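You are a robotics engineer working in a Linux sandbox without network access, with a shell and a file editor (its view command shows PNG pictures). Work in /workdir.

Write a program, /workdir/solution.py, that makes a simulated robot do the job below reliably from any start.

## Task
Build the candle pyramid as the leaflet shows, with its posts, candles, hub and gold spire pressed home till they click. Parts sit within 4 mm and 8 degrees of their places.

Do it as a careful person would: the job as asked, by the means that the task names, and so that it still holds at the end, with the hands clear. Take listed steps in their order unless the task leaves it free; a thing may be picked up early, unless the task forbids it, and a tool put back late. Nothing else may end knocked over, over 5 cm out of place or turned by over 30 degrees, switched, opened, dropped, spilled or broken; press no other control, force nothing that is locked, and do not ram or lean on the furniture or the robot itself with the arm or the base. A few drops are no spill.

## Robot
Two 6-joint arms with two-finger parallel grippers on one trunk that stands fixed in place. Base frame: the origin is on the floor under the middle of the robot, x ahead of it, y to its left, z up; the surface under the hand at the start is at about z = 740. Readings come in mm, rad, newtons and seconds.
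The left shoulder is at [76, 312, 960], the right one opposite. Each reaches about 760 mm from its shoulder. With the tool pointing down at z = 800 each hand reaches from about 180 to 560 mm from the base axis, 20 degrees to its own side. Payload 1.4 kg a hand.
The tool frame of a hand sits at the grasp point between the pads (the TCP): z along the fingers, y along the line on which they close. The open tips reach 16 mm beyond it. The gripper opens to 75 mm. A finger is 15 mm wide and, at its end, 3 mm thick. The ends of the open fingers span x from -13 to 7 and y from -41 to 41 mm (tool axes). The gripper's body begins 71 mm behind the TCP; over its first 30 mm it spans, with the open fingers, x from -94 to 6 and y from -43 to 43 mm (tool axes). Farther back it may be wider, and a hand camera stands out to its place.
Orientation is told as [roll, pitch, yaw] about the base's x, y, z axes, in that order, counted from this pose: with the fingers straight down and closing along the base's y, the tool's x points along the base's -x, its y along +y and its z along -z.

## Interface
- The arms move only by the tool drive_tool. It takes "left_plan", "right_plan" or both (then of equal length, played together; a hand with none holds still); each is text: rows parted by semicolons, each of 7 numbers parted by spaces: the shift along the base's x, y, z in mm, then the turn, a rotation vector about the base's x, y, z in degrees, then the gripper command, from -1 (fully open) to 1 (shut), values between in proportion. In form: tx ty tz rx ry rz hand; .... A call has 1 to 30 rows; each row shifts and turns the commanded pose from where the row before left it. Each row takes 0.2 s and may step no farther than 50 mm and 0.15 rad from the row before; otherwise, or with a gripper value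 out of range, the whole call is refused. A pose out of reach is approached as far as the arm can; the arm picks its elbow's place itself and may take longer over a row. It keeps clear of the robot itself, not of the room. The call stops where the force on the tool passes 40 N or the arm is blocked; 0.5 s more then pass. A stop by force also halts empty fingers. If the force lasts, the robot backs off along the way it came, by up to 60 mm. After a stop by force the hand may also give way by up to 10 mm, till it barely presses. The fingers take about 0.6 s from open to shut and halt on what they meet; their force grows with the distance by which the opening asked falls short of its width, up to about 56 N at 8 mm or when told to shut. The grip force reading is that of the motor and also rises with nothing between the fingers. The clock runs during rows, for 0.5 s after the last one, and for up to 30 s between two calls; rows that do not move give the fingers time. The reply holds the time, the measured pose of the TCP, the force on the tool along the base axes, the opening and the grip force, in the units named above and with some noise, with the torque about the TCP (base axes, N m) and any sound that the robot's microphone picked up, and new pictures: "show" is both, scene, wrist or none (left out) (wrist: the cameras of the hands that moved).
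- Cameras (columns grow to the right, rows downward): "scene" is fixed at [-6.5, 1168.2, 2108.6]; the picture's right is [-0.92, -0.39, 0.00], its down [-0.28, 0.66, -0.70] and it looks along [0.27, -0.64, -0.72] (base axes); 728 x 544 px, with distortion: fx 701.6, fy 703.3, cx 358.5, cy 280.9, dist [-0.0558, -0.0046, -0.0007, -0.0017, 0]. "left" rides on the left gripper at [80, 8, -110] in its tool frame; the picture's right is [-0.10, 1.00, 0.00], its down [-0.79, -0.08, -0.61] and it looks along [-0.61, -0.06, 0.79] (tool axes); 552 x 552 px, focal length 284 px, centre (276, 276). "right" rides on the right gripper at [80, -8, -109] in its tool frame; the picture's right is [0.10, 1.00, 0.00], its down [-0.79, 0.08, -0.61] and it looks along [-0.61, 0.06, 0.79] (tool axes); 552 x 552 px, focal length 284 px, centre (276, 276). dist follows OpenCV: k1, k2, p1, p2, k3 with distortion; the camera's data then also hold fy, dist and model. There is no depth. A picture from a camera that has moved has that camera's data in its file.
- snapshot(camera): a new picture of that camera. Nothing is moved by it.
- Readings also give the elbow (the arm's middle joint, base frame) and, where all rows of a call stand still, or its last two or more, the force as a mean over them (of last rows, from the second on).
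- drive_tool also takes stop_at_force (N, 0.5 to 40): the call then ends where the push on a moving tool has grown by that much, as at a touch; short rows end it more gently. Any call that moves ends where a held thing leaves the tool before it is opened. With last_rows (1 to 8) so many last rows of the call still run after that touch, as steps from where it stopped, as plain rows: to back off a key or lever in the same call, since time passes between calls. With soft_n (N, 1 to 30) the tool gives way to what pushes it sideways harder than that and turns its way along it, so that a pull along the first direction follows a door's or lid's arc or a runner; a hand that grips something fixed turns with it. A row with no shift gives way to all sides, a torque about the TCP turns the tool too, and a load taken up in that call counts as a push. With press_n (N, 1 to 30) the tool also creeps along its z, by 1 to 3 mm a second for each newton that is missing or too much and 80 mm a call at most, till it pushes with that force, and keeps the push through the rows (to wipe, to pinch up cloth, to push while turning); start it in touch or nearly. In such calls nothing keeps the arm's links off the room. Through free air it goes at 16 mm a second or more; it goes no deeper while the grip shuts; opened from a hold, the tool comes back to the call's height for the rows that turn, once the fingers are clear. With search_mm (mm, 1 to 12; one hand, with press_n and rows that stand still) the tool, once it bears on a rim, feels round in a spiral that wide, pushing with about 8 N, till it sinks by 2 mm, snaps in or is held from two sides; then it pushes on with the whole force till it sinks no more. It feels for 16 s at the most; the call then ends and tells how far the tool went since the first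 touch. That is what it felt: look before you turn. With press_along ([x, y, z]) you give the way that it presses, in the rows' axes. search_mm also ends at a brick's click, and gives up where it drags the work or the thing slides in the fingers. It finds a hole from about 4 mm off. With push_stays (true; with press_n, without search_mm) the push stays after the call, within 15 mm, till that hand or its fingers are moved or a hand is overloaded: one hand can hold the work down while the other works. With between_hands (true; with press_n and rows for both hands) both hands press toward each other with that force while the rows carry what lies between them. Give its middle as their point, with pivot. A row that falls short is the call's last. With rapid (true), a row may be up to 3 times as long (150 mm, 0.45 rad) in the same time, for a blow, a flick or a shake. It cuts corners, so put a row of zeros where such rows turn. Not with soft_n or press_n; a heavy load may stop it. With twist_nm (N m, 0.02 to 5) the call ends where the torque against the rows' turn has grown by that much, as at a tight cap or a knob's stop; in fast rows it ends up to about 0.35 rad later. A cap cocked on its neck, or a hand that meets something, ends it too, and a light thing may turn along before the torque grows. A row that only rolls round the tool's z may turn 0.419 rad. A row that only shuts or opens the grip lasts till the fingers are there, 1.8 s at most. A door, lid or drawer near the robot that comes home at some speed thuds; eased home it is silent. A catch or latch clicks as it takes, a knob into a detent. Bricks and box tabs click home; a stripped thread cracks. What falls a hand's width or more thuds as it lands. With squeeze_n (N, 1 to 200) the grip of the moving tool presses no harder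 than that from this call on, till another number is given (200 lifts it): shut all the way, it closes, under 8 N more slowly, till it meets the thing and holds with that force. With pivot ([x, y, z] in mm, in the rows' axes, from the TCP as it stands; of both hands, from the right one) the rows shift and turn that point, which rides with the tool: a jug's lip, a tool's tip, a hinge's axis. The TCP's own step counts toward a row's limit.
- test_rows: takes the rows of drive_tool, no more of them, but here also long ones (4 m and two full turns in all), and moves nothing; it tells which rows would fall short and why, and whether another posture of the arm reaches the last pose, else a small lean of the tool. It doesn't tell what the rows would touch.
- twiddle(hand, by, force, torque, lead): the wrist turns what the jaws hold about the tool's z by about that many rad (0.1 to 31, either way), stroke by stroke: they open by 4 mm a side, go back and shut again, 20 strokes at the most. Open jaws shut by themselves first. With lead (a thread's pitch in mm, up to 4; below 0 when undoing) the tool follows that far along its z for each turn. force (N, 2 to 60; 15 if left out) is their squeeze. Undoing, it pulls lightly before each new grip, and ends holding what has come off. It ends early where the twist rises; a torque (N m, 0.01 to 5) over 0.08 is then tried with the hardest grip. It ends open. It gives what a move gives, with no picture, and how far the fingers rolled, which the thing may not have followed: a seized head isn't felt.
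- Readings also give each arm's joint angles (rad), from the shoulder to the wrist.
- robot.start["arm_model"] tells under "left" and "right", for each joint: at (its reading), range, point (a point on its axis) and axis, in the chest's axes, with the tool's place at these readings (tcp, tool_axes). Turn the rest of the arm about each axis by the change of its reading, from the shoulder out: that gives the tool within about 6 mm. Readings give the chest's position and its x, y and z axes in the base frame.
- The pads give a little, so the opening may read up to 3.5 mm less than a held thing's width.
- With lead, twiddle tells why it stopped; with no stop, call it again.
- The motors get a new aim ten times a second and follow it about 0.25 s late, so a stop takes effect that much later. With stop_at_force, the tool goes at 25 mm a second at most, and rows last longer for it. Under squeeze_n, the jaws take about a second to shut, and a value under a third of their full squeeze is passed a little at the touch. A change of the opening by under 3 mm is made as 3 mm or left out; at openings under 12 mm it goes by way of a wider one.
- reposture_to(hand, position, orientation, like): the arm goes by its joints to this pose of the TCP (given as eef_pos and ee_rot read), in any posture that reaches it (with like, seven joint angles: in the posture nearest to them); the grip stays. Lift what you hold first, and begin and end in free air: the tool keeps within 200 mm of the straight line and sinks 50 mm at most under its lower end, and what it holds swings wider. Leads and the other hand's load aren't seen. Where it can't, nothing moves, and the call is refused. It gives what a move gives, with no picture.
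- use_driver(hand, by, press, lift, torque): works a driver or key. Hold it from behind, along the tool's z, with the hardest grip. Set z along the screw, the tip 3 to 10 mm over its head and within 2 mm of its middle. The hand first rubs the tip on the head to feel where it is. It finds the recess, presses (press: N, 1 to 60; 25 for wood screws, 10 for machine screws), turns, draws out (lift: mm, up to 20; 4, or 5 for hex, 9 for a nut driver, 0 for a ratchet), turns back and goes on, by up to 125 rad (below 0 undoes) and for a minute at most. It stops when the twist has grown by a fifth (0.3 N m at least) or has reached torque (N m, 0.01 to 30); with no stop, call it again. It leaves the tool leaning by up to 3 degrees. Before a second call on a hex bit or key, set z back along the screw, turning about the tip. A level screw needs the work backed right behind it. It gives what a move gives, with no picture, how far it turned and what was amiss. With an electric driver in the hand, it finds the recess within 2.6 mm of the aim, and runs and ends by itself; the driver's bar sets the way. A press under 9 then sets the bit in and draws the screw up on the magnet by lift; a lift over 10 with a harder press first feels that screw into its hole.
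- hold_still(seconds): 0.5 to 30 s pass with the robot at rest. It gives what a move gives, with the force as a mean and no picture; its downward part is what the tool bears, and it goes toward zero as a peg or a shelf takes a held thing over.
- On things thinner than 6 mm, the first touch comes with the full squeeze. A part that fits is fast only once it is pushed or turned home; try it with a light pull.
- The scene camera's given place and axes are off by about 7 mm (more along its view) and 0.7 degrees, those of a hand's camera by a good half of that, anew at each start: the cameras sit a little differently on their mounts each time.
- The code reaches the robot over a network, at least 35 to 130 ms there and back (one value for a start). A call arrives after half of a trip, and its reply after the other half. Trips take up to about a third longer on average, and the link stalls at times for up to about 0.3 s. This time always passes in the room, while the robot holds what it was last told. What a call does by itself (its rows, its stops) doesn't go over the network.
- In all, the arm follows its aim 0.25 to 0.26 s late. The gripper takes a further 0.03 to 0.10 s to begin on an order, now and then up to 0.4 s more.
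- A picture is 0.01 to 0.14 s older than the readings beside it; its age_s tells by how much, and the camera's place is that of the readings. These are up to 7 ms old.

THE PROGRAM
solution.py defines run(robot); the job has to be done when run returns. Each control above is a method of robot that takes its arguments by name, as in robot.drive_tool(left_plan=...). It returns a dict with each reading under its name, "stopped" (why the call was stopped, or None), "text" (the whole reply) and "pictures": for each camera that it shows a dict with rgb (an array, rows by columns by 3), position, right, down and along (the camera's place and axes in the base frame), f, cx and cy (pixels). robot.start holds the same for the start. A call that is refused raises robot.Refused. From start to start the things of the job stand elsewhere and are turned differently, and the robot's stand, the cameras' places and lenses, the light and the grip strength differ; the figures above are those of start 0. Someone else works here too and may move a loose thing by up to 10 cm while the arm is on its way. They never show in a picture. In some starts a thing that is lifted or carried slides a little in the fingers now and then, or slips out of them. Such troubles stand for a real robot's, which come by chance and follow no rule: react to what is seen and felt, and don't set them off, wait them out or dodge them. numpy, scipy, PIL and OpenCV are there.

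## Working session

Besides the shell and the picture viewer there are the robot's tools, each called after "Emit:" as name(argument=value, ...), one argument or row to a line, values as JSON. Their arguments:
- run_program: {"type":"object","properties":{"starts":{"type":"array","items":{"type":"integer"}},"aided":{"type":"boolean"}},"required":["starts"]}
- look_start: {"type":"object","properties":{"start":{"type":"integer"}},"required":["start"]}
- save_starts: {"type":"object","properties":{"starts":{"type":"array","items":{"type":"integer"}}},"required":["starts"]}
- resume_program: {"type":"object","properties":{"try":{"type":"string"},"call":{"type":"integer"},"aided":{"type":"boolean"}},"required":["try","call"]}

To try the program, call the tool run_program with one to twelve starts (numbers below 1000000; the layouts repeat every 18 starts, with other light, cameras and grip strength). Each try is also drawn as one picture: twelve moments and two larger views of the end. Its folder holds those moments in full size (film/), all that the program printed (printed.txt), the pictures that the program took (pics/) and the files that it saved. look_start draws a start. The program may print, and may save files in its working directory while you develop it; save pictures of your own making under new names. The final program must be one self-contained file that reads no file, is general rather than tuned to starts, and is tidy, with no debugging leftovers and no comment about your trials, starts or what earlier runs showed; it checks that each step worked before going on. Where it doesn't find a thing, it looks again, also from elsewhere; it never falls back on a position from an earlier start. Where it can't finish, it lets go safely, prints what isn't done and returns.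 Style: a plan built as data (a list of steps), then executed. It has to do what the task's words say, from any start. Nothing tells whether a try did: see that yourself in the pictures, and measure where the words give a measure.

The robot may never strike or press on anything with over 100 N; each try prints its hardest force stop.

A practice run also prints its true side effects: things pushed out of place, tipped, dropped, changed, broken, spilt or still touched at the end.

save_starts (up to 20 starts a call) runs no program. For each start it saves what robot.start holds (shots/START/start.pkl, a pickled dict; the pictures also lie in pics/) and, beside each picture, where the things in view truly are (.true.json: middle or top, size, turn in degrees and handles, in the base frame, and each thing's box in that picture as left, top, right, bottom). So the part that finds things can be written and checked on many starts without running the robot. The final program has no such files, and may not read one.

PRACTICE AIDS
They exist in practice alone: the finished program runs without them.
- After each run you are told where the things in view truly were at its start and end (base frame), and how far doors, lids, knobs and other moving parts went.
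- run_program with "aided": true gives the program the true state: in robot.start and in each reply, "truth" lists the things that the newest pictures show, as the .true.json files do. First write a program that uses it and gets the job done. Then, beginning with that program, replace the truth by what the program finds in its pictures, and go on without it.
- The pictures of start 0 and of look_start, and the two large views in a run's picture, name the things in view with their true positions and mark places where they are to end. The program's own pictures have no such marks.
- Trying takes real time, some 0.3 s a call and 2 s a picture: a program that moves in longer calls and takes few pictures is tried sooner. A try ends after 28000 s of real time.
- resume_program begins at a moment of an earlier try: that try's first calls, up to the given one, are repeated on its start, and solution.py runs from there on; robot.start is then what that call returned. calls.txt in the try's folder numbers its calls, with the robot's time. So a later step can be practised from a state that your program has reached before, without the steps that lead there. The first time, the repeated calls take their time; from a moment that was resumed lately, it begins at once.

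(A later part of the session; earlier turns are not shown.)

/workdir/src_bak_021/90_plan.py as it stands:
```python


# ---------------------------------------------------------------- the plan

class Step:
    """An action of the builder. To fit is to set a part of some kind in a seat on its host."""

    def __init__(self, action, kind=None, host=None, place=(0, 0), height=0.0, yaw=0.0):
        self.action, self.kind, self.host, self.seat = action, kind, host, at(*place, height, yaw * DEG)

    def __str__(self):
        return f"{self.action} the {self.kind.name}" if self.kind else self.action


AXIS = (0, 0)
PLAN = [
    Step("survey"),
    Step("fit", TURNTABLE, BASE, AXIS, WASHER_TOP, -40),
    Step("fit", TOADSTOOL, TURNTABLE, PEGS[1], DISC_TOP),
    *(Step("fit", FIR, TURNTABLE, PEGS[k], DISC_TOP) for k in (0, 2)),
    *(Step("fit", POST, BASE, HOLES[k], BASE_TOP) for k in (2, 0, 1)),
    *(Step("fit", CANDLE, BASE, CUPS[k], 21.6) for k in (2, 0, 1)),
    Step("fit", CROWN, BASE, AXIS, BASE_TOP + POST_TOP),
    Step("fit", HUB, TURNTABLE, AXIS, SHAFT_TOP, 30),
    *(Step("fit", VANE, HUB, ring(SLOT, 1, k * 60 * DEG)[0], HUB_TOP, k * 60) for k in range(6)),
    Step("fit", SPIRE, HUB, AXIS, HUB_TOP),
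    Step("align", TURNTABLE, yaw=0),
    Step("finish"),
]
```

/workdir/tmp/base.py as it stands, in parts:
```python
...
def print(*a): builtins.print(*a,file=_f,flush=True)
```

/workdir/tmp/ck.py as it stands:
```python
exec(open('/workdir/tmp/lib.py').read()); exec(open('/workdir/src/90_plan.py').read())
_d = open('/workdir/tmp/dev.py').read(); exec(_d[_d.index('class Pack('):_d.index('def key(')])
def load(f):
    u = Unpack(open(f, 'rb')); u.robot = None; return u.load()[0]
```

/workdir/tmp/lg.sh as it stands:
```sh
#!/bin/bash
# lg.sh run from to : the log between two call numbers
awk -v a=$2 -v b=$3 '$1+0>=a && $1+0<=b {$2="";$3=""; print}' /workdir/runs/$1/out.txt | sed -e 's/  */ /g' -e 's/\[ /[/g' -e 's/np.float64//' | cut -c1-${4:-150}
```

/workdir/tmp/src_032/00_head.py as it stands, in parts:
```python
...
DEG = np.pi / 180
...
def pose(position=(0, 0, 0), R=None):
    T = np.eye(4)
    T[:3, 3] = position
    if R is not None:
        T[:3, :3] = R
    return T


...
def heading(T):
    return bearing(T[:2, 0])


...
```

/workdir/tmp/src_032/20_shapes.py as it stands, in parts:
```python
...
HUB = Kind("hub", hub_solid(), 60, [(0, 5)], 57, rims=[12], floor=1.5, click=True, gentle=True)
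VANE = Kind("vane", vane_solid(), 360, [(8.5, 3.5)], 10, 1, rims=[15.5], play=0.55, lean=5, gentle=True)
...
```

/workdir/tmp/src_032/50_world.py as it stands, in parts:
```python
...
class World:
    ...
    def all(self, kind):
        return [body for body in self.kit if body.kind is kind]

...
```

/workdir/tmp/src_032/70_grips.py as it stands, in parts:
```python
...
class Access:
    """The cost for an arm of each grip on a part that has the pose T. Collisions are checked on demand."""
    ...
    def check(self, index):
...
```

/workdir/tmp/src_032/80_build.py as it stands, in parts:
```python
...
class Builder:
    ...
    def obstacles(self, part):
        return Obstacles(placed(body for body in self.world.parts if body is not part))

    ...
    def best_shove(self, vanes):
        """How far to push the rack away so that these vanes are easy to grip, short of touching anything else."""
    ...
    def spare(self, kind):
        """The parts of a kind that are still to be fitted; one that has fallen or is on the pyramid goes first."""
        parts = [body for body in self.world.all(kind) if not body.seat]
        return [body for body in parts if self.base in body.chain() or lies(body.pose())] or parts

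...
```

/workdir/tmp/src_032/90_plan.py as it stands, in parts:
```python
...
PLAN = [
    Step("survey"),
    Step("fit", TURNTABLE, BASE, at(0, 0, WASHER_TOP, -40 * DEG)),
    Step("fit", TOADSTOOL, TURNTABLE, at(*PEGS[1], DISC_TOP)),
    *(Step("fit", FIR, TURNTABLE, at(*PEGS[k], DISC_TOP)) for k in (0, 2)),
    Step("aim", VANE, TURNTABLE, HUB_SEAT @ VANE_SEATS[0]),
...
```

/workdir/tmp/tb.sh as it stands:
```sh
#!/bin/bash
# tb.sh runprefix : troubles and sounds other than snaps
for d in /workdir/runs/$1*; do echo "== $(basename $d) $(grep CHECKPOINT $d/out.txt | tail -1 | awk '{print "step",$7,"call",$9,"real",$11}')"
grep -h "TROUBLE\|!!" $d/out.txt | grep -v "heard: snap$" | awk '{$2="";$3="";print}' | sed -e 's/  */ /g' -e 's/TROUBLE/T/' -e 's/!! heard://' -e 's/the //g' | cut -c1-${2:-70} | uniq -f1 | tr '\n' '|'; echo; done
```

Emit:
run_program(
  starts=[300,302,303,304,305,306,307,309,310,311,315,317],
)

```text
start 300: the program ran to its end; ended at 1324 s after 748 calls; force stops 0; side effects: none; picture: runs/032_start300/film.png
truly, at the start (base frame, mm): pyramid base middle [507.0, -61.0, 772.0], turned -75.0 degrees; turntable middle [505.0, 143.0, 821.0], turned -79.0 degrees; little fir middle [306.0, 222.0, 767.0], turned -62.0 degrees; little fir middle [400.0, 108.0, 767.0], turned -107.0 degrees; little toadstool middle [287.0, 135.0, 760.0], turned -122.0 degrees; crown plate middle [555.0, -301.0, 745.0], turned -86.0 degrees; fan vane middle [401.0, -283.0, 766.0], turned -14.0 degrees; fan vane middle [389.0, -328.0, 766.0], turned -14.0 degrees; fan vane middle [377.0, -372.0, 766.0], turned -14.0 degrees; fan vane middle [366.0, -417.0, 766.0], turned -15.0 degrees; fan vane middle [354.0, -461.0, 766.0],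 turned -15.0 degrees; fan vane middle [343.0, -506.0, 766.0], turned -15.0 degrees; turned post middle [541.0, 360.0, 821.0], turned -83.0 degrees; red candle middle [481.0, 353.0, 781.0], turned -83.0 degrees; turned post middle [548.0, 305.0, 821.0], turned -83.0 degrees; red candle middle [488.0, 298.0, 781.0], turned -83.0 degrees
truly, at the end (base frame, mm): pyramid base middle [508.0, -62.0, 772.0], turned -76.0 degrees; turntable middle [508.0, -63.0, 844.0], turned -77.0 degrees; little fir middle [529.0, -85.0, 798.0], turned -5.0 degrees; little fir middle [517.0, -33.0, 798.0], turned 174.0 degrees; little toadstool middle [478.0, -69.0, 791.0], turned -175.0 degrees; crown plate middle [525.0, -58.0, 890.0], turned -76.0 degrees; fan vane middle [494.0, -4.0, 939.0], turned 103.0 degrees; fan vane middle [450.0, -45.0, 939.0], turned 163.0 degrees; fan vane middle [464.0, -103.0, 939.0], turned -137.0 degrees; fan vane middle [522.0, -121.0, 939.0], turned -77.0 degrees; fan vane middle [551.0, -22.0, 939.0], turned 43.0 degrees; fan vane middle [565.0, -80.0, 939.0], turned -17.0 degrees; turned post middle [489.0, -126.0, 824.0], turned -112.0 degrees; red candle middle [533.0, 22.0, 797.0], turned -126.0 degrees; turned post middle [462.0, -15.0, 824.0], turned -122.0 degrees; red candle middle [423.0, -83.0, 797.0], turned -126.0 degrees
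fit the fir: the turntable has been moved
fit the candle: forced drop
fit the candle: the candle has been moved
fit the candle: the candle does not show where it should
fit the candle: the candle does not show where it should
fit the candle: the candle does not show where it should
GAVE UP at 9

start 302: the program ran to its end; ended at 1168 s after 677 calls; force stops 0; side effects: none; picture: runs/032_start302/film.png
truly, at the start (base frame, mm): pyramid base middle [460.0, -50.0, 772.0], turned -96.0 degrees; turntable middle [468.0, 133.0, 821.0], turned -105.0 degrees; little fir middle [302.0, 229.0, 767.0], turned -57.0 degrees; little fir middle [317.0, 145.0, 767.0], turned -114.0 degrees; little toadstool middle [373.0, 144.0, 760.0], turned -65.0 degrees; crown plate middle [564.0, -285.0, 745.0], turned -93.0 degrees; fan vane middle [416.0, -271.0, 766.0], turned -8.0 degrees; fan vane middle [410.0, -316.0, 766.0], turned -8.0 degrees; fan vane middle [403.0, -362.0, 766.0], turned -8.0 degrees; fan vane middle [397.0, -407.0, 766.0], turned -8.0 degrees; fan vane middle [390.0, -453.0, 766.0], turned -8.0 degrees; fan vane middle [384.0, -498.0, 766.0], turned -8.0 degrees; turned post middle [520.0, 361.0, 821.0], turned -89.0 degrees; red candle middle [460.0, 360.0, 781.0], turned -89.0 degrees; turned post middle [520.0, 306.0, 821.0], turned -89.0 degrees; red candle middle [460.0, 305.0, 781.0], turned -89.0 degrees
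truly, at the end (base frame, mm): pyramid base middle [460.0, -50.0, 772.0], turned -96.0 degrees; turntable middle [460.0, -50.0, 844.0], turned -96.0 degrees; little fir middle [473.0, -78.0, 798.0], turned -16.0 degrees; little fir middle [478.0, -24.0, 798.0], turned 168.0 degrees; little toadstool middle [429.0, -46.0, 791.0], turned -42.0 degrees; crown plate middle [477.0, -52.0, 890.0], turned -97.0 degrees; fan vane middle [405.0, -72.0, 939.0], turned -158.0 degrees; fan vane middle [453.0, -109.0, 939.0], turned -96.0 degrees; fan vane middle [467.0, 10.0, 939.0], turned 84.0 degrees; fan vane middle [412.0, -14.0, 939.0], turned 143.0 degrees; fan vane middle [508.0, -85.0, 939.0], turned -37.0 degrees; fan vane middle [515.0, -26.0, 939.0], turned 23.0 degrees; turned post middle [434.0, 11.0, 824.0], turned -139.0 degrees; red candle middle [373.0, -40.0, 797.0], turned -147.0 degrees; turned post middle [526.0, -57.0, 824.0], turned -172.0 degrees; red candle middle [513.0, 21.0, 797.0], turned -146.0 degrees
fit the candle: forced drop

start 303: the program ran to its end; ended at 1195 s after 749 calls; force stops 0; side effects: none; picture: runs/032_start303/film.png
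truly, at the start (base frame, mm): pyramid base middle [490.0, -85.0, 772.0], turned -92.0 degrees; turntable middle [613.0, 101.0, 821.0], turned -72.0 degrees; little fir middle [472.0, 218.0, 767.0], turned -84.0 degrees; little fir middle [365.0, 246.0, 767.0], turned -98.0 degrees; little toadstool middle [352.0, 118.0, 760.0], turned -106.0 degrees; crown plate middle [569.0, -303.0, 745.0], turned -84.0 degrees; fan vane middle [357.0, -278.0, 766.0], turned 4.0 degrees; fan vane middle [359.0, -324.0, 766.0], turned 4.0 degrees; fan vane middle [362.0, -370.0, 766.0], turned 4.0 degrees; fan vane middle [365.0, -416.0, 766.0], turned 4.0 degrees; fan vane middle [368.0, -462.0, 766.0], turned 4.0 degrees; fan vane middle [371.0, -508.0, 766.0], turned 4.0 degrees; turned post middle [615.0, 370.0, 821.0], turned -103.0 degrees; red candle middle [557.0, 384.0, 781.0], turned -103.0 degrees; turned post middle [603.0, 316.0, 821.0], turned -103.0 degrees; red candle middle [544.0, 330.0, 781.0], turned -103.0 degrees
truly, at the end (base frame, mm): pyramid base middle [492.0, -87.0, 772.0], turned -92.0 degrees; turntable middle [491.0, -87.0, 844.0], turned -91.0 degrees; little fir middle [507.0, -114.0, 798.0], turned 47.0 degrees; little fir middle [507.0, -60.0, 798.0], turned 134.0 degrees; little toadstool middle [461.0, -86.0, 791.0], turned -73.0 degrees; crown plate middle [508.0, -87.0, 890.0], turned -92.0 degrees; fan vane middle [439.0, -115.0, 939.0], turned -152.0 degrees; fan vane middle [491.0, -147.0, 939.0], turned -91.0 degrees; fan vane middle [492.0, -27.0, 939.0], turned 89.0 degrees; fan vane middle [440.0, -56.0, 939.0], turned 149.0 degrees; fan vane middle [543.0, -117.0, 939.0], turned -31.0 degrees; fan vane middle [544.0, -57.0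, 939.0], turned 29.0 degrees; turned post middle [558.0, -89.0, 824.0], turned 179.0 degrees; red candle middle [404.0, -84.0, 797.0], turned -163.0 degrees; turned post middle [461.0, -29.0, 824.0], turned -147.0 degrees; red candle middle [538.0, -12.0, 797.0], turned -162.0 degrees
fit the fir: forced drop

start 304: the program ran to its end; ended at 1366 s after 731 calls; force stops 0; side effects: none; picture: runs/032_start304/film.png
truly, at the start (base frame, mm): pyramid base middle [489.0, -36.0, 772.0], turned -103.0 degrees; turntable middle [622.0, 167.0, 821.0], turned -79.0 degrees; little fir middle [312.0, 222.0, 767.0], turned -85.0 degrees; little fir middle [342.0, 273.0, 767.0], turned -52.0 degrees; little toadstool middle [446.0, 191.0, 760.0], turned -124.0 degrees; crown plate middle [553.0, -276.0, 745.0], turned -78.0 degrees; fan vane middle [408.0, -237.0, 766.0], turned -17.0 degrees; fan vane middle [394.0, -281.0, 766.0], turned -17.0 degrees; fan vane middle [380.0, -325.0, 766.0], turned -17.0 degrees; fan vane middle [367.0, -369.0, 766.0], turned -17.0 degrees; fan vane middle [353.0, -413.0, 766.0], turned -17.0 degrees; fan vane middle [340.0, -457.0, 766.0], turned -17.0 degrees; turned post middle [504.0, 409.0, 821.0], turned -66.0 degrees; red candle middle [449.0, 384.0, 781.0], turned -66.0 degrees; turned post middle [527.0, 359.0, 821.0], turned -66.0 degrees; turned post middle [549.0, 308.0, 821.0], turned -66.0 degrees
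truly, at the end (base frame, mm): pyramid base middle [489.0, -35.0, 772.0], turned -103.0 degrees; turntable middle [489.0, -35.0, 844.0], turned -103.0 degrees; little fir middle [510.0, -12.0, 798.0], turned 84.0 degrees; little fir middle [499.0, -64.0, 798.0], turned 104.0 degrees; little toadstool middle [459.0, -28.0, 791.0], turned -138.0 degrees; crown plate middle [506.0, -39.0, 890.0], turned -103.0 degrees; fan vane middle [502.0, 23.0, 939.0], turned 77.0 degrees; fan vane middle [445.0, 6.0, 939.0], turned 137.0 degrees; fan vane middle [432.0, -52.0, 939.0], turned -164.0 degrees; fan vane middle [533.0, -75.0, 939.0], turned -43.0 degrees; fan vane middle [476.0, -93.0, 939.0], turned -103.0 degrees; fan vane middle [546.0, -17.0, 939.0], turned 17.0 degrees; turned post middle [445.0, -84.0, 824.0], turned -118.0 degrees; red candle middle [424.0, -54.0, 767.0], turned 59.0 degrees; turned post middle [470.0, 28.0, 824.0], turned -113.0 degrees; red candle middle [549.0, 29.0, 797.0], turned -133.0 degrees
fit the turntable: the turntable has been moved
fit the candle: forced drop
fit the candle: the right arm finds no clear way
fit the candle: the right arm finds no clear way
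fit the candle: the right arm finds no clear way
fit the candle: the right arm finds no clear way
GAVE UP at 9

start 305: the program ran to its end; ended at 1196 s after 718 calls; force stops 0; side effects: none; picture: runs/032_start305/film.png
truly, at the start (base frame, mm): pyramid base middle [474.0, -76.0, 772.0], turned -89.0 degrees; turntable middle [541.0, 150.0, 821.0], turned -73.0 degrees; little fir middle [290.0, 179.0, 767.0], turned -63.0 degrees; little fir middle [438.0, 188.0, 767.0], turned -128.0 degrees; little toadstool middle [345.0, 144.0, 760.0], turned -79.0 degrees; crown plate middle [522.0, -281.0, 745.0], turned -94.0 degrees; fan vane middle [328.0, -246.0, 766.0], turned 12.0 degrees; fan vane middle [337.0, -292.0, 766.0], turned 12.0 degrees; fan vane middle [346.0, -337.0, 766.0], turned 12.0 degrees; fan vane middle [356.0, -382.0, 766.0], turned 12.0 degrees; fan vane middle [365.0, -427.0, 766.0], turned 12.0 degrees; fan vane middle [375.0, -472.0, 766.0], turned 12.0 degrees; turned post middle [534.0, 362.0, 821.0], turned -95.0 degrees; red candle middle [474.0, 367.0, 781.0], turned -95.0 degrees; turned post middle [529.0, 307.0, 821.0], turned -95.0 degrees; red candle middle [469.0, 313.0, 781.0], turned -95.0 degrees
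truly, at the end (base frame, mm): pyramid base middle [474.0, -76.0, 772.0], turned -89.0 degrees; turntable middle [474.0, -76.0, 844.0], turned -88.0 degrees; little fir middle [490.0, -102.0, 798.0], turned -21.0 degrees; little fir middle [489.0, -48.0, 798.0], turned 128.0 degrees; little toadstool middle [443.0, -76.0, 791.0], turned -63.0 degrees; crown plate middle [492.0, -75.0, 890.0], turned -89.0 degrees; fan vane middle [421.0, -47.0, 939.0], turned 151.0 degrees; fan vane middle [475.0, -136.0, 939.0], turned -89.0 degrees; fan vane middle [422.0, -106.0, 939.0], turned -150.0 degrees; fan vane middle [526.0, -105.0, 939.0], turned -29.0 degrees; fan vane middle [525.0, -45.0, 939.0], turned 31.0 degrees; fan vane middle [473.0, -16.0, 939.0], turned 91.0 degrees; turned post middle [440.0, -20.0, 824.0], turned -147.0 degrees; red candle middle [386.0, -78.0, 797.0], turned -157.0 degrees; turned post middle [540.0, -74.0, 824.0], turned -177.0 degrees; red candle middle [516.0, 1.0, 797.0], turned -149.0 degrees
fit the turntable: the turntable does not show where it should
fit the toadstool: forced drop
fit the fir: the turntable has been moved
fit the hub: the right arm stopped short

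start 306: the program ran to its end; ended at 1162 s after 712 calls; force stops 0; side effects: none; picture: runs/032_start306/film.png
truly, at the start (base frame, mm): pyramid base middle [450.0, -48.0, 772.0], turned -81.0 degrees; turntable middle [556.0, 168.0, 821.0], turned -92.0 degrees; little fir middle [460.0, 372.0, 767.0], turned -86.0 degrees; little fir middle [355.0, 236.0, 767.0], turned -115.0 degrees; little toadstool middle [438.0, 125.0, 760.0], turned -92.0 degrees; crown plate middle [528.0, -291.0, 745.0], turned -100.0 degrees; fan vane middle [379.0, -251.0, 766.0], turned -12.0 degrees; fan vane middle [369.0, -296.0, 766.0], turned -12.0 degrees; fan vane middle [359.0, -341.0, 766.0], turned -12.0 degrees; fan vane middle [350.0, -386.0, 766.0], turned -12.0 degrees; fan vane middle [340.0, -431.0, 766.0], turned -12.0 degrees; fan vane middle [330.0, -476.0, 766.0], turned -12.0 degrees; turned post middle [617.0, 367.0, 821.0], turned -105.0 degrees; red candle middle [560.0, 383.0, 781.0], turned -105.0 degrees; turned post middle [603.0, 314.0, 821.0], turned -105.0 degrees; red candle middle [545.0, 329.0, 781.0], turned -105.0 degrees
truly, at the end (base frame, mm): pyramid base middle [450.0, -48.0, 772.0], turned -81.0 degrees; turntable middle [449.0, -48.0, 844.0], turned -81.0 degrees; little fir middle [461.0, -18.0, 798.0], turned 149.0 degrees; little fir middle [469.0, -71.0, 798.0], turned 10.0 degrees; little toadstool middle [419.0, -53.0, 791.0], turned -68.0 degrees; crown plate middle [445.0, -63.0, 890.0], turned 159.0 degrees; fan vane middle [440.0, 11.0, 939.0], turned 99.0 degrees; fan vane middle [393.0, -27.0, 939.0], turned 159.0 degrees; fan vane middle [402.0, -84.0, 939.0], turned -143.0 degrees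; fan vane middle [459.0, -107.0, 939.0], turned -81.0 degrees; fan vane middle [506.0, -69.0, 939.0], turned -21.0 degrees; fan vane middle [496.0, -10.0, 939.0], turned 39.0 degrees; turned post middle [408.0, 4.0, 824.0], turned -151.0 degrees; red candle middle [363.0, -62.0, 797.0], turned -162.0 degrees; turned post middle [515.0, -37.0, 824.0], turned 174.0 degrees; red candle middle [505.0, -116.0, 797.0], turned -152.0 degrees
fit the fir: forced drop

start 307: the program ran to its end; ended at 1190 s after 719 calls; force stops 0; side effects: none; picture: runs/032_start307/film.png
truly, at the start (base frame, mm): pyramid base middle [473.0, -67.0, 772.0], turned -88.0 degrees; turntable middle [550.0, 100.0, 821.0], turned -90.0 degrees; little fir middle [391.0, 284.0, 767.0], turned -56.0 degrees; little fir middle [471.0, 85.0, 767.0], turned -74.0 degrees; little toadstool middle [421.0, 136.0, 760.0], turned -62.0 degrees; crown plate middle [606.0, -307.0, 745.0], turned -84.0 degrees; fan vane middle [380.0, -230.0, 766.0], turned -1.0 degrees; fan vane middle [379.0, -276.0, 766.0], turned -1.0 degrees; fan vane middle [378.0, -322.0, 766.0], turned -1.0 degrees; fan vane middle [376.0, -368.0, 766.0], turned -1.0 degrees; fan vane middle [375.0, -414.0, 766.0], turned -1.0 degrees; fan vane middle [374.0, -460.0, 766.0], turned -1.0 degrees; turned post middle [619.0, 312.0, 821.0], turned -87.0 degrees; red candle middle [559.0, 309.0, 781.0], turned -87.0 degrees; turned post middle [621.0, 257.0, 821.0], turned -87.0 degrees; red candle middle [561.0, 254.0, 781.0], turned -87.0 degrees
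truly, at the end (base frame, mm): pyramid base middle [473.0, -67.0, 772.0], turned -88.0 degrees; turntable middle [472.0, -67.0, 844.0], turned -88.0 degrees; little fir middle [489.0, -93.0, 798.0], turned 67.0 degrees; little fir middle [487.0, -39.0, 798.0], turned -172.0 degrees; little toadstool middle [441.0, -68.0, 791.0], turned -33.0 degrees; crown plate middle [490.0, -67.0, 890.0], turned -88.0 degrees; fan vane middle [469.0, -7.0, 939.0], turned 93.0 degrees; fan vane middle [526.0, -95.0, 939.0], turned -27.0 degrees; fan vane middle [419.0, -40.0, 939.0], turned 153.0 degrees; fan vane middle [421.0, -99.0, 939.0], turned -149.0 degrees; fan vane middle [476.0, -127.0, 939.0], turned -87.0 degrees; fan vane middle [522.0, -34.0, 939.0], turned 33.0 degrees; turned post middle [442.0, -126.0, 824.0], turned -119.0 degrees; red candle middle [385.0, -71.0, 797.0], turned -143.0 degrees; turned post middle [539.0, -65.0, 824.0], turned -158.0 degrees; red candle middle [514.0, 10.0, 797.0], turned -128.0 degrees
fit the fir: forced drop

start 309: the program ran to its end; ended at 1142 s after 689 calls; force stops 0; side effects: none; picture: runs/032_start309/film.png
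truly, at the start (base frame, mm): pyramid base middle [458.0, -18.0, 772.0], turned -89.0 degrees; turntable middle [550.0, 150.0, 821.0], turned -90.0 degrees; little fir middle [363.0, 290.0, 767.0], turned -83.0 degrees; little fir middle [278.0, 149.0, 767.0], turned -90.0 degrees; little toadstool middle [395.0, 187.0, 760.0], turned -107.0 degrees; crown plate middle [616.0, -296.0, 745.0], turned -120.0 degrees; fan vane middle [383.0, -267.0, 766.0], turned 0.0 degrees; fan vane middle [383.0, -313.0, 766.0], turned 0.0 degrees; fan vane middle [383.0, -359.0, 766.0], turned 0.0 degrees; fan vane middle [383.0, -405.0, 766.0], turned 0.0 degrees; fan vane middle [383.0, -451.0, 766.0], turned 0.0 degrees; fan vane middle [383.0, -497.0, 766.0], turned 0.0 degrees; turned post middle [517.0, 361.0, 821.0], turned -83.0 degrees; red candle middle [457.0, 354.0, 781.0], turned -83.0 degrees; turned post middle [523.0, 306.0, 821.0], turned -83.0 degrees; red candle middle [464.0, 299.0, 781.0], turned -83.0 degrees
truly, at the end (base frame, mm): pyramid base middle [458.0, -18.0, 772.0], turned -89.0 degrees; turntable middle [458.0, -17.0, 844.0], turned -89.0 degrees; little fir middle [472.0, 10.0, 798.0], turned 172.0 degrees; little fir middle [474.0, -44.0, 798.0], turned -45.0 degrees; little toadstool middle [427.0, -18.0, 791.0], turned -86.0 degrees; crown plate middle [475.0, -18.0, 890.0], turned -89.0 degrees; fan vane middle [457.0, 42.0, 939.0], turned 91.0 degrees; fan vane middle [509.0, 13.0, 939.0], turned 31.0 degrees; fan vane middle [406.0, -47.0, 939.0], turned -150.0 degrees; fan vane middle [406.0, 12.0, 939.0], turned 150.0 degrees; fan vane middle [458.0, -77.0, 939.0], turned -89.0 degrees; fan vane middle [510.0, -47.0, 939.0],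 turned -30.0 degrees; turned post middle [426.0, -76.0, 824.0], turned -115.0 degrees; red candle middle [500.0, 59.0, 797.0], turned -139.0 degrees; turned post middle [524.0, -16.0, 824.0], turned -158.0 degrees; red candle middle [370.0, -20.0, 797.0], turned -124.0 degrees
fit the fir: forced drop

start 310: the program ran to its end; ended at 1232 s after 755 calls; force stops 0; side effects: none; picture: runs/032_start310/film.png
truly, at the start (base frame, mm): pyramid base middle [501.0, -47.0, 772.0], turned -89.0 degrees; turntable middle [534.0, 152.0, 821.0], turned -97.0 degrees; little fir middle [398.0, 311.0, 767.0], turned -80.0 degrees; little fir middle [312.0, 99.0, 767.0], turned -100.0 degrees; little toadstool middle [353.0, 157.0, 760.0], turned -73.0 degrees; crown plate middle [568.0, -264.0, 745.0], turned -99.0 degrees; fan vane middle [418.0, -204.0, 766.0], turned -8.0 degrees; fan vane middle [411.0, -250.0, 766.0], turned -8.0 degrees; fan vane middle [404.0, -295.0, 766.0], turned -8.0 degrees; fan vane middle [397.0, -341.0, 766.0], turned -8.0 degrees; fan vane middle [391.0, -386.0, 766.0], turned -8.0 degrees; fan vane middle [384.0, -432.0, 766.0], turned -8.0 degrees; turned post middle [525.0, 401.0, 821.0], turned -91.0 degrees; red candle middle [465.0, 402.0, 781.0], turned -91.0 degrees; turned post middle [524.0, 346.0, 821.0], turned -91.0 degrees; red candle middle [464.0, 347.0, 781.0], turned -91.0 degrees
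truly, at the end (base frame, mm): pyramid base middle [501.0, -47.0, 772.0], turned -89.0 degrees; turntable middle [501.0, -47.0, 844.0], turned -89.0 degrees; little fir middle [516.0, -20.0, 798.0], turned 166.0 degrees; little fir middle [517.0, -73.0, 798.0], turned -44.0 degrees; little toadstool middle [486.0, -69.0, 783.0], turned 27.0 degrees; crown plate middle [518.0, -47.0, 890.0], turned -89.0 degrees; fan vane middle [449.0, -18.0, 939.0], turned 151.0 degrees; fan vane middle [500.0, 13.0, 939.0], turned 91.0 degrees; fan vane middle [449.0, -77.0, 939.0], turned -151.0 degrees; fan vane middle [552.0, -16.0, 939.0], turned 31.0 degrees; fan vane middle [553.0, -76.0, 939.0], turned -29.0 degrees; fan vane middle [502.0, -107.0, 939.0], turned -89.0 degrees; turned post middle [467.0, 9.0, 824.0], turned -143.0 degrees; red candle middle [547.0, -123.0, 797.0], turned -161.0 degrees; turned post middle [567.0, -46.0, 824.0], turned -166.0 degrees; red candle middle [544.0, 30.0, 797.0], turned -148.0 degrees
fit the toadstool: forced drop
fit the toadstool: the right arm finds no clear way
fit the toadstool: the right arm finds no clear way
fit the toadstool: the right arm finds no clear way
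fit the toadstool: the right arm finds no clear way
GAVE UP at 2
fit the vane: the vane lay badly in the fingers

start 311: the program ran to its end; ended at 811 s after 407 calls; force stops 0; side effects: none; picture: runs/032_start311/film.png
truly, at the start (base frame, mm): pyramid base middle [459.0, -37.0, 772.0], turned -103.0 degrees; turntable middle [629.0, 160.0, 821.0], turned -88.0 degrees; little fir middle [383.0, 342.0, 767.0], turned -55.0 degrees; little fir middle [513.0, 185.0, 767.0], turned -84.0 degrees; little toadstool middle [428.0, 159.0, 760.0], turned -84.0 degrees; crown plate middle [519.0, -268.0, 745.0], turned -75.0 degrees; fan vane middle [316.0, -207.0, 766.0], turned 5.0 degrees; fan vane middle [321.0, -253.0, 766.0], turned 5.0 degrees; fan vane middle [325.0, -299.0, 766.0], turned 5.0 degrees; fan vane middle [329.0, -345.0, 766.0], turned 5.0 degrees; fan vane middle [334.0, -391.0, 766.0], turned 5.0 degrees; fan vane middle [338.0, -436.0, 766.0], turned 5.0 degrees; turned post middle [505.0, 378.0, 821.0], turned -80.0 degrees; red candle middle [445.0, 368.0, 781.0], turned -80.0 degrees; turned post middle [514.0, 323.0, 821.0], turned -80.0 degrees; red candle middle [455.0, 313.0, 781.0], turned -80.0 degrees
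truly, at the end (base frame, mm): pyramid base middle [459.0, -37.0, 772.0], turned -103.0 degrees; turntable middle [459.0, -37.0, 844.0], turned -132.0 degrees; little fir middle [489.0, -28.0, 798.0], turned 125.0 degrees; little fir middle [452.0, -68.0, 798.0], turned -4.0 degrees; little toadstool middle [437.0, -16.0, 791.0], turned -90.0 degrees; crown plate middle [476.0, -41.0, 890.0], turned -103.0 degrees; fan vane middle [316.0, -207.0, 766.0], turned 5.0 degrees; fan vane middle [321.0, -253.0, 766.0], turned 5.0 degrees; fan vane middle [325.0, -299.0, 766.0], turned 5.0 degrees; fan vane middle [329.0, -345.0, 766.0], turned 5.0 degrees; fan vane middle [334.0, -391.0, 766.0], turned 5.0 degrees; fan vane middle [338.0, -436.0, 766.0], turned 5.0 degrees; turned post middle [414.0, -85.0, 824.0], turned -115.0 degrees; red candle middle [374.0, -17.0, 797.0], turned -140.0 degrees; turned post middle [524.0, -52.0, 824.0], turned -169.0 degrees; red candle middle [520.0, 27.0, 797.0], turned -148.0 degrees
fit the candle: forced drop
fit the candle: no hand can bring the candle to its seat
fit the candle: no hand can bring the candle to its seat
fit the candle: no hand can bring the candle to its seat
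fit the candle: no hand can bring the candle to its seat
GAVE UP at 9
fit the vane: no hand can bring the vane to its seat
fit the vane: no hand can bring the vane to its seat
fit the vane: no hand can bring the vane to its seat
fit the vane: no hand can bring the vane to its seat
fit the vane: no hand can bring the vane to its seat
GAVE UP at 14

start 315: the program ran to its end; ended at 560 s after 316 calls; force stops 0; side effects: py candle0 is still touched; picture: runs/032_start315/film.png
truly, at the start (base frame, mm): pyramid base middle [466.0, -29.0, 772.0], turned -89.0 degrees; turntable middle [652.0, 139.0, 821.0], turned -87.0 degrees; little fir middle [353.0, 330.0, 767.0], turned -91.0 degrees; little fir middle [492.0, 177.0, 767.0], turned -76.0 degrees; little toadstool middle [415.0, 173.0, 760.0], turned -115.0 degrees; crown plate middle [540.0, -258.0, 745.0], turned -96.0 degrees; fan vane middle [344.0, -220.0, 766.0], turned 8.0 degrees; fan vane middle [350.0, -265.0, 766.0], turned 8.0 degrees; fan vane middle [356.0, -311.0, 766.0], turned 8.0 degrees; fan vane middle [363.0, -356.0, 766.0], turned 8.0 degrees; fan vane middle [369.0, -402.0, 766.0], turned 8.0 degrees; fan vane middle [375.0, -448.0, 766.0], turned 8.0 degrees; turned post middle [631.0, 377.0, 821.0], turned -67.0 degrees; red candle middle [576.0, 353.0, 781.0], turned -67.0 degrees; turned post middle [653.0, 326.0, 821.0], turned -67.0 degrees; red candle middle [598.0, 303.0, 781.0], turned -67.0 degrees
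truly, at the end (base frame, mm): pyramid base middle [466.0, -29.0, 772.0], turned -89.0 degrees; turntable middle [465.0, -30.0, 844.0], turned -131.0 degrees; little fir middle [459.0, -60.0, 798.0], turned 17.0 degrees; little fir middle [495.0, -20.0, 798.0], turned -109.0 degrees; little toadstool middle [442.0, -9.0, 791.0], turned -142.0 degrees; crown plate middle [540.0, -258.0, 745.0], turned -96.0 degrees; fan vane middle [344.0, -220.0, 766.0], turned 8.0 degrees; fan vane middle [350.0, -265.0, 766.0], turned 8.0 degrees; fan vane middle [356.0, -311.0, 766.0], turned 8.0 degrees; fan vane middle [363.0, -356.0, 766.0], turned 8.0 degrees; fan vane middle [369.0, -402.0, 766.0], turned 8.0 degrees; fan vane middle [375.0, -448.0, 766.0], turned 8.0 degrees; turned post middle [433.0, -87.0, 824.0], turned -96.0 degrees; red candle middle [558.0, 350.0, 1008.0], turned -66.0 degrees; turned post middle [532.0, -29.0, 824.0], turned -150.0 degrees; red candle middle [590.0, 301.0, 781.0], turned -65.0 degrees
fit the fir: forced drop
fit the candle: the left arm finds no clear way
fit the candle: the left arm finds no clear way
fit the candle: the left arm finds no clear way
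fit the candle: the left arm finds no clear way
fit the candle: the left arm finds no clear way
GAVE UP at 9

start 317: the program ran to its end; ended at 1432 s after 822 calls; force stops 0; side effects: none; picture: runs/032_start317/film.png
truly, at the start (base frame, mm): pyramid base middle [501.0, -37.0, 772.0], turned -82.0 degrees; turntable middle [469.0, 172.0, 821.0], turned -99.0 degrees; little fir middle [451.0, 360.0, 767.0], turned -120.0 degrees; little fir middle [463.0, 265.0, 767.0], turned -64.0 degrees; little toadstool middle [332.0, 141.0, 760.0], turned -57.0 degrees; crown plate middle [531.0, -282.0, 745.0], turned -95.0 degrees; fan vane middle [363.0, -258.0, 766.0], turned -10.0 degrees; fan vane middle [355.0, -303.0, 766.0], turned -10.0 degrees; fan vane middle [347.0, -349.0, 766.0], turned -10.0 degrees; fan vane middle [339.0, -394.0, 766.0], turned -10.0 degrees; fan vane middle [331.0, -439.0, 766.0], turned -10.0 degrees; fan vane middle [323.0, -484.0, 766.0], turned -10.0 degrees; turned post middle [634.0, 375.0, 821.0], turned -95.0 degrees; red candle middle [574.0, 380.0, 781.0], turned -95.0 degrees; turned post middle [629.0, 320.0, 821.0], turned -95.0 degrees; red candle middle [569.0, 325.0, 781.0], turned -95.0 degrees
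truly, at the end (base frame, mm): pyramid base middle [499.0, -37.0, 772.0], turned -82.0 degrees; turntable middle [499.0, -37.0, 844.0], turned -80.0 degrees; little fir middle [439.0, -57.0, 769.0], turned -13.0 degrees; little fir middle [519.0, -60.0, 798.0], turned 60.0 degrees; little toadstool middle [468.0, -42.0, 791.0], turned -9.0 degrees; crown plate middle [516.0, -34.0, 890.0], turned -82.0 degrees; fan vane middle [489.0, 22.0, 939.0], turned 100.0 degrees; fan vane middle [509.0, -96.0, 939.0], turned -80.0 degrees; fan vane middle [442.0, -17.0, 939.0], turned 161.0 degrees; fan vane middle [452.0, -74.0, 939.0], turned -142.0 degrees; fan vane middle [555.0, -58.0, 939.0], turned -20.0 degrees; fan vane middle [545.0, 2.0, 939.0], turned 40.0 degrees; turned post middle [458.0, 15.0, 824.0], turned -138.0 degrees; red candle middle [412.0, -49.0, 797.0], turned -157.0 degrees; turned post middle [565.0, -27.0, 824.0], turned -171.0 degrees; red candle middle [554.0, -106.0, 797.0], turned -133.0 degrees
fit the turntable: the turntable does not show where it should
fit the fir: forced drop
fit the fir: the fingers do not get round the fir
fit the fir: the fingers do not get round the fir
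fit the fir: the fingers do not get round the fir
fit the fir: the fingers do not get round the fir
GAVE UP at 3
fit the fir: the fingers do not get round the turntable
```

```bash
cd /workdir; for d in runs/032*; do echo -n "$(basename $d) $(grep misfit $d/out.txt | tail -1 | grep -o 'clicks.*') :: "; awk '/=== STEP/{s=$6} /!!/&&s>11{printf "%s@%s:%s | ", s, $1, substr($0,index($0,"!!")+10,30)} /press_on|press_down/{printf "%s@%s ", $4, $1}' $d/out.txt | sed -e 's/ \+/ /g'; echo; done; bash tmp/tb.sh 032 50 | grep -v "^==" | sed -e 's/[0-9]* *!* *snap \/ stopped[^|]*|[0-9]* T [a-z]* arm stopped short|/blk|/g' | cut -c1-420
```

```text
032_start300 clicks 8 popped 0 :: 13@433:snap | 21@737:snap | 
032_start302 clicks 8 popped 0 :: 13@406:snap | 21@658:snap | 
032_start303 clicks 8 popped 0 :: 13@446:snap | 21@730:snap | 
032_start304 clicks 8 popped 0 :: 13@422:snap | 21@711:snap | 
032_start305 clicks 8 popped 0 :: 13@395: in row 5 (right hand): the he | 13@429:snap | 21@699:snap | 
032_start306 clicks 8 popped 0 :: 13@427:snap | 21@693:snap | 
032_start307 clicks 8 popped 0 :: 12@373:pop, pop | 12@374:snap, snap | 13@406:snap | 21@700:snap | 
032_start309 clicks 8 popped 0 :: 13@405:snap | 21@670:snap | 
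032_start310 clicks 8 popped 0 :: 13@423:snap | 17@578:pop, pop | 17@579:snap, snap | 21@736:snap | 
032_start311 clicks 7 popped 0 :: 13@393:snap | 
032_start315 clicks 3 popped 0 :: 
032_start317 clicks 8 popped 0 :: 13@493:snap | 21@803:snap | 
127 T turntable has been moved|blk|223 !! stopped in row 4 (left hand): arm was block|223 T left arm stopped short|blk|267  thud|268 T forced drop|276 T candle has been moved|281 T candle does not show where it should|
252  thud|253 T forced drop|
109 T forced drop|228 !! stopped in row 4 (left hand): arm was block|228 T left arm stopped short|blk|255 !! stopped in row 4 (left hand): arm was block|255 T left arm stopped short|blk|
22 T turntable has been moved|blk|280  thud|281 T forced drop|286 T right arm finds no clear way|
22 T turntable does not show where it should|61 T forced drop|142 T turntable has been moved|blk|395 !! stopped in row 5 (right hand): held thing l|395 T right arm stopped short|
100 T forced drop|
103 T forced drop|373  pop, pop|374  snap, snap|
97 T forced drop|
57 T forced drop|63 T right arm finds no clear way|blk|578  pop, pop|579  snap, snap|632 T vane lay badly in fingers|
259  thud|260 T forced drop|265 T no hand can bring candle to its seat|399 T no hand can bring vane to its seat|
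97 T forced drop|308 T left arm finds no clear way|
22 T turntable does not show where it should|106 T forced drop|120 T fingers do not get round fir|168 T fingers do not get round turntable|blk|
```

```bash
cd /workdir && bash tmp/lg.sh 032_start311 394 401 150 | head -30; echo; bash tmp/lg.sh 032_start315 292 310 150 | head -50
```

```text
394 relax F [-0.3 -0.8 -1.3] OFF [1.73 -3.2 0.31] tilt 1.4
395 grip 63.40 gap 62.9 F [-0.93 -0.7 -0.86]
396 line <459.6 -41.2 980.0 p30 h28> err [0.66 -0.13 1.86] F [-0.2 -1.1 0.1]
397 best_spin 0
397 WATCH right hub 0.51/80 base 0.80/73
398 best_spin 0
398 look right hub 0.86/164 base 0.90/38
398 misfit 0.14 aside 0.33 high 0.4 deg, clicks 7 popped 0
399 CHECKPOINT before step 14 call 399 real 3095 s
399 === STEP 14 fit the vane
399 fit fit the vane
399 misfit 452.96 aside -172.18 high 3.8 deg, clicks 7 popped 0
399 aim fit the vane
399 turn_rotor -0.49 0.19
399 relay <476.5 -22.4 937.2 p2 h47>
399 TROUBLE no hand can bring the vane to its seat
399 recover None
400 relax F [-0.1 -0.6 0.2]
401 line <460.1 -40.1 1032.6 p30 h28> err [-0.67 -0.71 2.02] F [-1.9 -1.6 -2.2]
401 search
401 fit fit the vane
401 misfit 452.96 aside -172.18 high 3.8 deg, clicks 7 popped 0
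401 aim fit the vane
401 turn_rotor -0.49 0.19
401 relay <476.5 -22.4 937.2 p2 h47>
401 TROUBLE no hand can bring the vane to its seat
401 recover None

292 line <428.1 36.5 828.4 p50 h-38> err [0.44 -0.35 1.3 ] F [-0.4 2.2 3.4] OFF [0.45 -0.51 0.34] tilt 0.8
292 bottom_out
293 push 7 F [-2.3 2.5 10.6] gap 13.3 OFF [-0.74 -0.15 -1.73] tilt 0.8
294 push 12 F [-1.8 1.4 15.7] gap 13.3 OFF [-2.3 -0.04 -3.16] tilt 1.0
295 !! heard: snap
295 push 16 F [-1.8 0.8 17.7] gap 13.3 OFF [-3.58 -0.65 -5.63] tilt 1.4
295 let_go left base
296 relax F [0.5 1.4 0.4] OFF [2. -0.35 -0.73] tilt 2.6
297 grip 21.10 gap 21.3 F [-0.18 0.37 -0.49]
298 line <426.0 37.8 931.1 p51 h-38> err [-0.61 0.75 -1.76] F [0.3 -0.4 -1. ]
299 look left post 0.80/78 base 0.85/113
299 misfit 0.42 aside -0.86 high 1.9 deg, clicks 3 popped 0
300 CHECKPOINT before step 9 call 300 real 2129 s
300 === STEP 9 fit the candle
300 fit fit the candle
300 misfit 373.94 aside -15.55 high 0.6 deg, clicks 3 popped 0
300 pick left candle <-5.1 1.9 60.7 p37 h-20>
300 reach left candle <-5.1 1.9 60.7 p37 h-20> 27.60
301 travel left <571.1 357.5 859.9 p36 h4> [-0.53 -0.33 -1.51] q3 1.59
302 look left candle 0.84/57
303 line <570.2 357.4 820.5 p36 h4> err [-0.61 -1.16 -0.44] F [0. -0.6 0.8]
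304 look left candle 0.85/59
305 line <570.0 357.3 806.5 p36 h4> err [-0.02 -0. -0.02] F [0.6 0.7 0.3]
306 grip 0.00 gap 12.6 F [-0.4 -0.22 1.29]
307 line <570.2 357.4 839.5 p37 h4> err [-1.41 0.18 -2.69] F [-0.3 0.2 -1.7]
308 look left candle 0.80/60 hand [32.75 -0.05 50.65]
308 seating
308 TROUBLE the left arm finds no clear way
308 recover None
309 relax F [0.6 -0.7 0. ] OFF [-258.33 382.98 16.12] tilt 0.6
310 line <570.5 357.0 887.8 p36 h4> err [-2.51 -0.37 -2.26] F [-0.5 -0.5 -1. ] OFF [-260.33 380.66 63.83] tilt 0.6
310 search
310 fit fit the candle
310 misfit 373.60 aside -15.60 high 0.6 deg, clicks 3 popped 0
310 seating
310 TROUBLE the left arm finds no clear way
310 recover None
```

```bash
cd /workdir && bash tmp/lg.sh 032_start305 380 408 150 | sed -e 's/hand \[.*//'; echo;  bash tmp/lg.sh 032_start300 112 129 150 | sed -e 's/hand \[.*//' | tail -22
```

```text
380 relax F [0. 0.9 -0.1] OFF [0.32 -1.08 2.91] tilt 0.6
381 grip 40.90 gap 40.5 F [0.29 0.29 -0.13]
382 line <502.9 -73.4 951.7 p37 h1> err [-1.12 -0.75 -2.18] F [-0.5 0.7 -0.9]
383 WATCH right crown 0.76/97 base 0.84/50
384 look right crown 0.74/108 base 0.85/15
384 misfit 0.39 aside -0.78 high 0.1 deg, clicks 6 popped 0
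385 CHECKPOINT before step 13 call 385 real 2432 s
385 === STEP 13 fit the hub
385 fit fit the hub
385 misfit 376.51 aside -172.28 high 0.1 deg, clicks 6 popped 0
385 pick right hub <-2.6 -2.2 22.1 p29 h40>
385 reach right hub <-2.6 -2.2 22.1 p29 h40> 71.00
386 travel left <285.0 330.0 1000.0 p14 h0> [-1.34 0.68 2.22] q3 1.93
387 travel right <505.3 -449.5 807.1 p29 h29> [1.9 0.17 -1.18] q3 1.61
388 look right hub 0.81/158 base 0.76/69
389 line <504.5 -450.6 776.1 p29 h30> err [3.16 -1.1 -0.92] F [0.2 -0.4 0.9]
390 look right hub 0.78/162 base 0.71/66
392 line <504.2 -450.7 762.1 p29 h30> err [1.25 -0.16 1.95] F [0.9 0.3 1.2]
394 grip 0.00 gap 56.1 F [-1.37 0.25 2.2 ]
395 !! stopped in row 5 (right hand): the held thing left the tool; the commanded pose is now the measured one
395 TROUBLE the right arm stopped short
395 recover None
396 relax F [-0.2 0.3 -0.7]
397 grip 30 gap 30.0 F [-0.14 0.08 -0.06]
398 line <506.3 -451.4 846.4 p30 h30> err [-1.74 0.66 -1.78] F [0.6 -0.1 -0.5]
399 travel right <434.6 -416.2 970.4 p17 h-18> [-2.02 0.42 0.75] q3 1.47
400 look right base 0.75/12
400 best_spin 0
400 best_spin 0
400 confirm hub turntable 2 False
400 best_spin 0
400 confirm hub None 1 True <505.5 -449.6 740.0 p0 h-14> ((0.7075764561030362), 125)
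400 search
400 fit fit the hub
400 misfit 377.75 aside -172.32 high 0.1 deg, clicks 6 popped 0
400 pick right hub <-2.6 -2.2 22.1 p29 h40>
400 reach right hub <-2.6 -2.2 22.1 p29 h40> 71.00
401 travel right <502.4 -451.1 807.1 p29 h25> [2.47 -1.09 0.04] q3 1.63
402 look right hub 0.81/148 base 0.77/61
403 line <501.9 -451.2 776.1 p29 h24> err [1.28 -0.03 0.11] F [0.3 -0.3 1.2]
404 look right hub 0.78/148 base 0.74/51
405 line <502.0 -451.0 762.1 p29 h24> err [0.11 -0.27 1.39] F [-0.3 0. 1.1]
406 grip 0.00 gap 55.9 F [0.18 -0.13 1.59]
407 line <502.4 -451.3 797.6 p29 h24> err [-0.81 0.17 -1.35] F [0.1 0.1 -1.2]
408 look right hub 0.77/140 base 0.72/57 
408 seating

122 relax F [-1.9 1. -0.7]
123 grip 18.40 gap 18.9 F [-0.37 0.09 -0.25]
124 line <506.7 -54.8 960.6 p50 h-80> err [0.42 0.04 -2.21] F [0.1 -0.1 -1.9]
125 best_spin -25
125 look left turnta 0.86/92 base 0.82/79
125 stroke_plan (0.88 left <-7.0 -2.5 101.0 p44 h20> turntable turntable -1.04)
125 stroke left <-7.0 -2.5 101.0 p44 h20> turntable turntable -1.04
125 reach left turntable <-7.0 -2.5 101.0 p44 h20> 26.00
126 travel left <500.4 -60.9 960.6 p44 h-5> [2.41 0.77 -4.98] q3 0.98
127 look left turnta 0.82/131 base 0.83/94
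127 TROUBLE the turntable has been moved
127 recover None
128 relax F [0.7 -2.2 0.3]
129 line <484.5 -44.5 1009.8 p44 h-5> err [1.77 -0.45 -0.72] F [0.3 0.3 -1.2]
129 search
129 fit fit the fir
129 misfit 379.60 aside -30.19 high 0.1 deg, clicks 0 popped 0
129 aim fit the fir
129 turn_rotor -1.73 0.19
129 stroke_plan (1.65 left <-9.1 0.0 100.3 p50 h0> turntable turntable -1.47)
129 stroke left <-9.1 0.0 100.3 p50 h0> turntable turntable -1.47
129 reach left turntable <-9.1 0.0 100.3 p50 h0> 26.00
```

```bash
cd /workdir && cat > tmp/z14.py <<'EOF'
exec(open('/workdir/tmp/ck.py').read())
f = sorted(glob.glob('/workdir/runs/032_start311/ck_*.pkl'), key=os.path.getmtime)[-1]; b = load(f); w = b.world
for x in w.parts: print(x.kind.name, x.pose()[:3, 3].round(), int(heading(x.pose()) / DEG), x.seat is not None, end=' | ')
print()
step = PLAN[14]; goal = w.all(HUB)[0].pose() @ step.seat; arm = w.arms['right']
print('shove', b.best_shove(b.spare(VANE)))
for v in w.all(VANE):
    ob = b.obstacles(v)
    A = Access(arm, VANE, v.pose(), ob, 5); P = Access(arm, VANE, goal, ob, 3); c0 = A.cost[:, 0].copy()
    for i in range(len(A.cost)): A.check((i, 0)); P.check((i, 0))
    print(c0, A.cost[:, 0])
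print(P.cost[:, 0])
EOF
python tmp/z14.py
```

```text
base [463. -37. 740.] -13 False | vane rack [ 290. -325.  740.] 5 False | vane [ 300. -440.  765.] 5 False | vane [ 296. -394.  765.] 5 False | vane [ 292. -348.  765.] 5 False | vane [ 287. -302.  765.] 5 False | vane [ 283. -256.  765.] 5 False | vane [ 279. -210.  765.] 5 False | post rack [481. 319. 740.] 9 False | post [444.  27. 759.] -13 True | post [527. -52. 760.] -13 True | post [417. -84. 759.] -13 True | candle [ 337. -188.  747.] 8 True | candle [524.  27. 762.] -13 True | candle [377. -16. 762.] -13 True | crown plate [463. -37. 885.] -13 True | turntable [462. -37. 763.] -42 True | hub [463. -37. 913.] -12 True | fir [455. -67. 770.] -42 True | fir [492. -28. 770.] -42 True | toadstool [440. -16. 771.] -42 True | spire [ 663. -434.  740.] 0 False | 
shove 0
[0.32 0.19 0.13 0.16 0.26 0.53 1.13 1.94] [0.41 0.73  inf  inf  inf  inf  inf  inf]
[0.29 0.15 0.08 0.09 0.59 1.61 6.96  inf] [0.39 0.94  inf  inf  inf  inf  inf  inf]
[0.27 0.13 0.04 0.32 1.56  inf  inf  inf] [0.4  1.53  inf  inf  inf  inf  inf  inf]
[0.26 0.11 0.02 0.66 5.15  inf  inf  inf] [0.51  inf  inf  inf  inf  inf  inf  inf]
[0.26 0.11 0.03 0.66 4.83  inf  inf  inf] [1.01  inf  inf  inf  inf  inf  inf  inf]
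[0.28 0.14 0.06 0.25 1.31 7.72  inf  inf] [ 1. inf inf inf inf inf inf inf]
[ inf  inf  inf 3.22 0.38 0.28 0.42 0.61]
```

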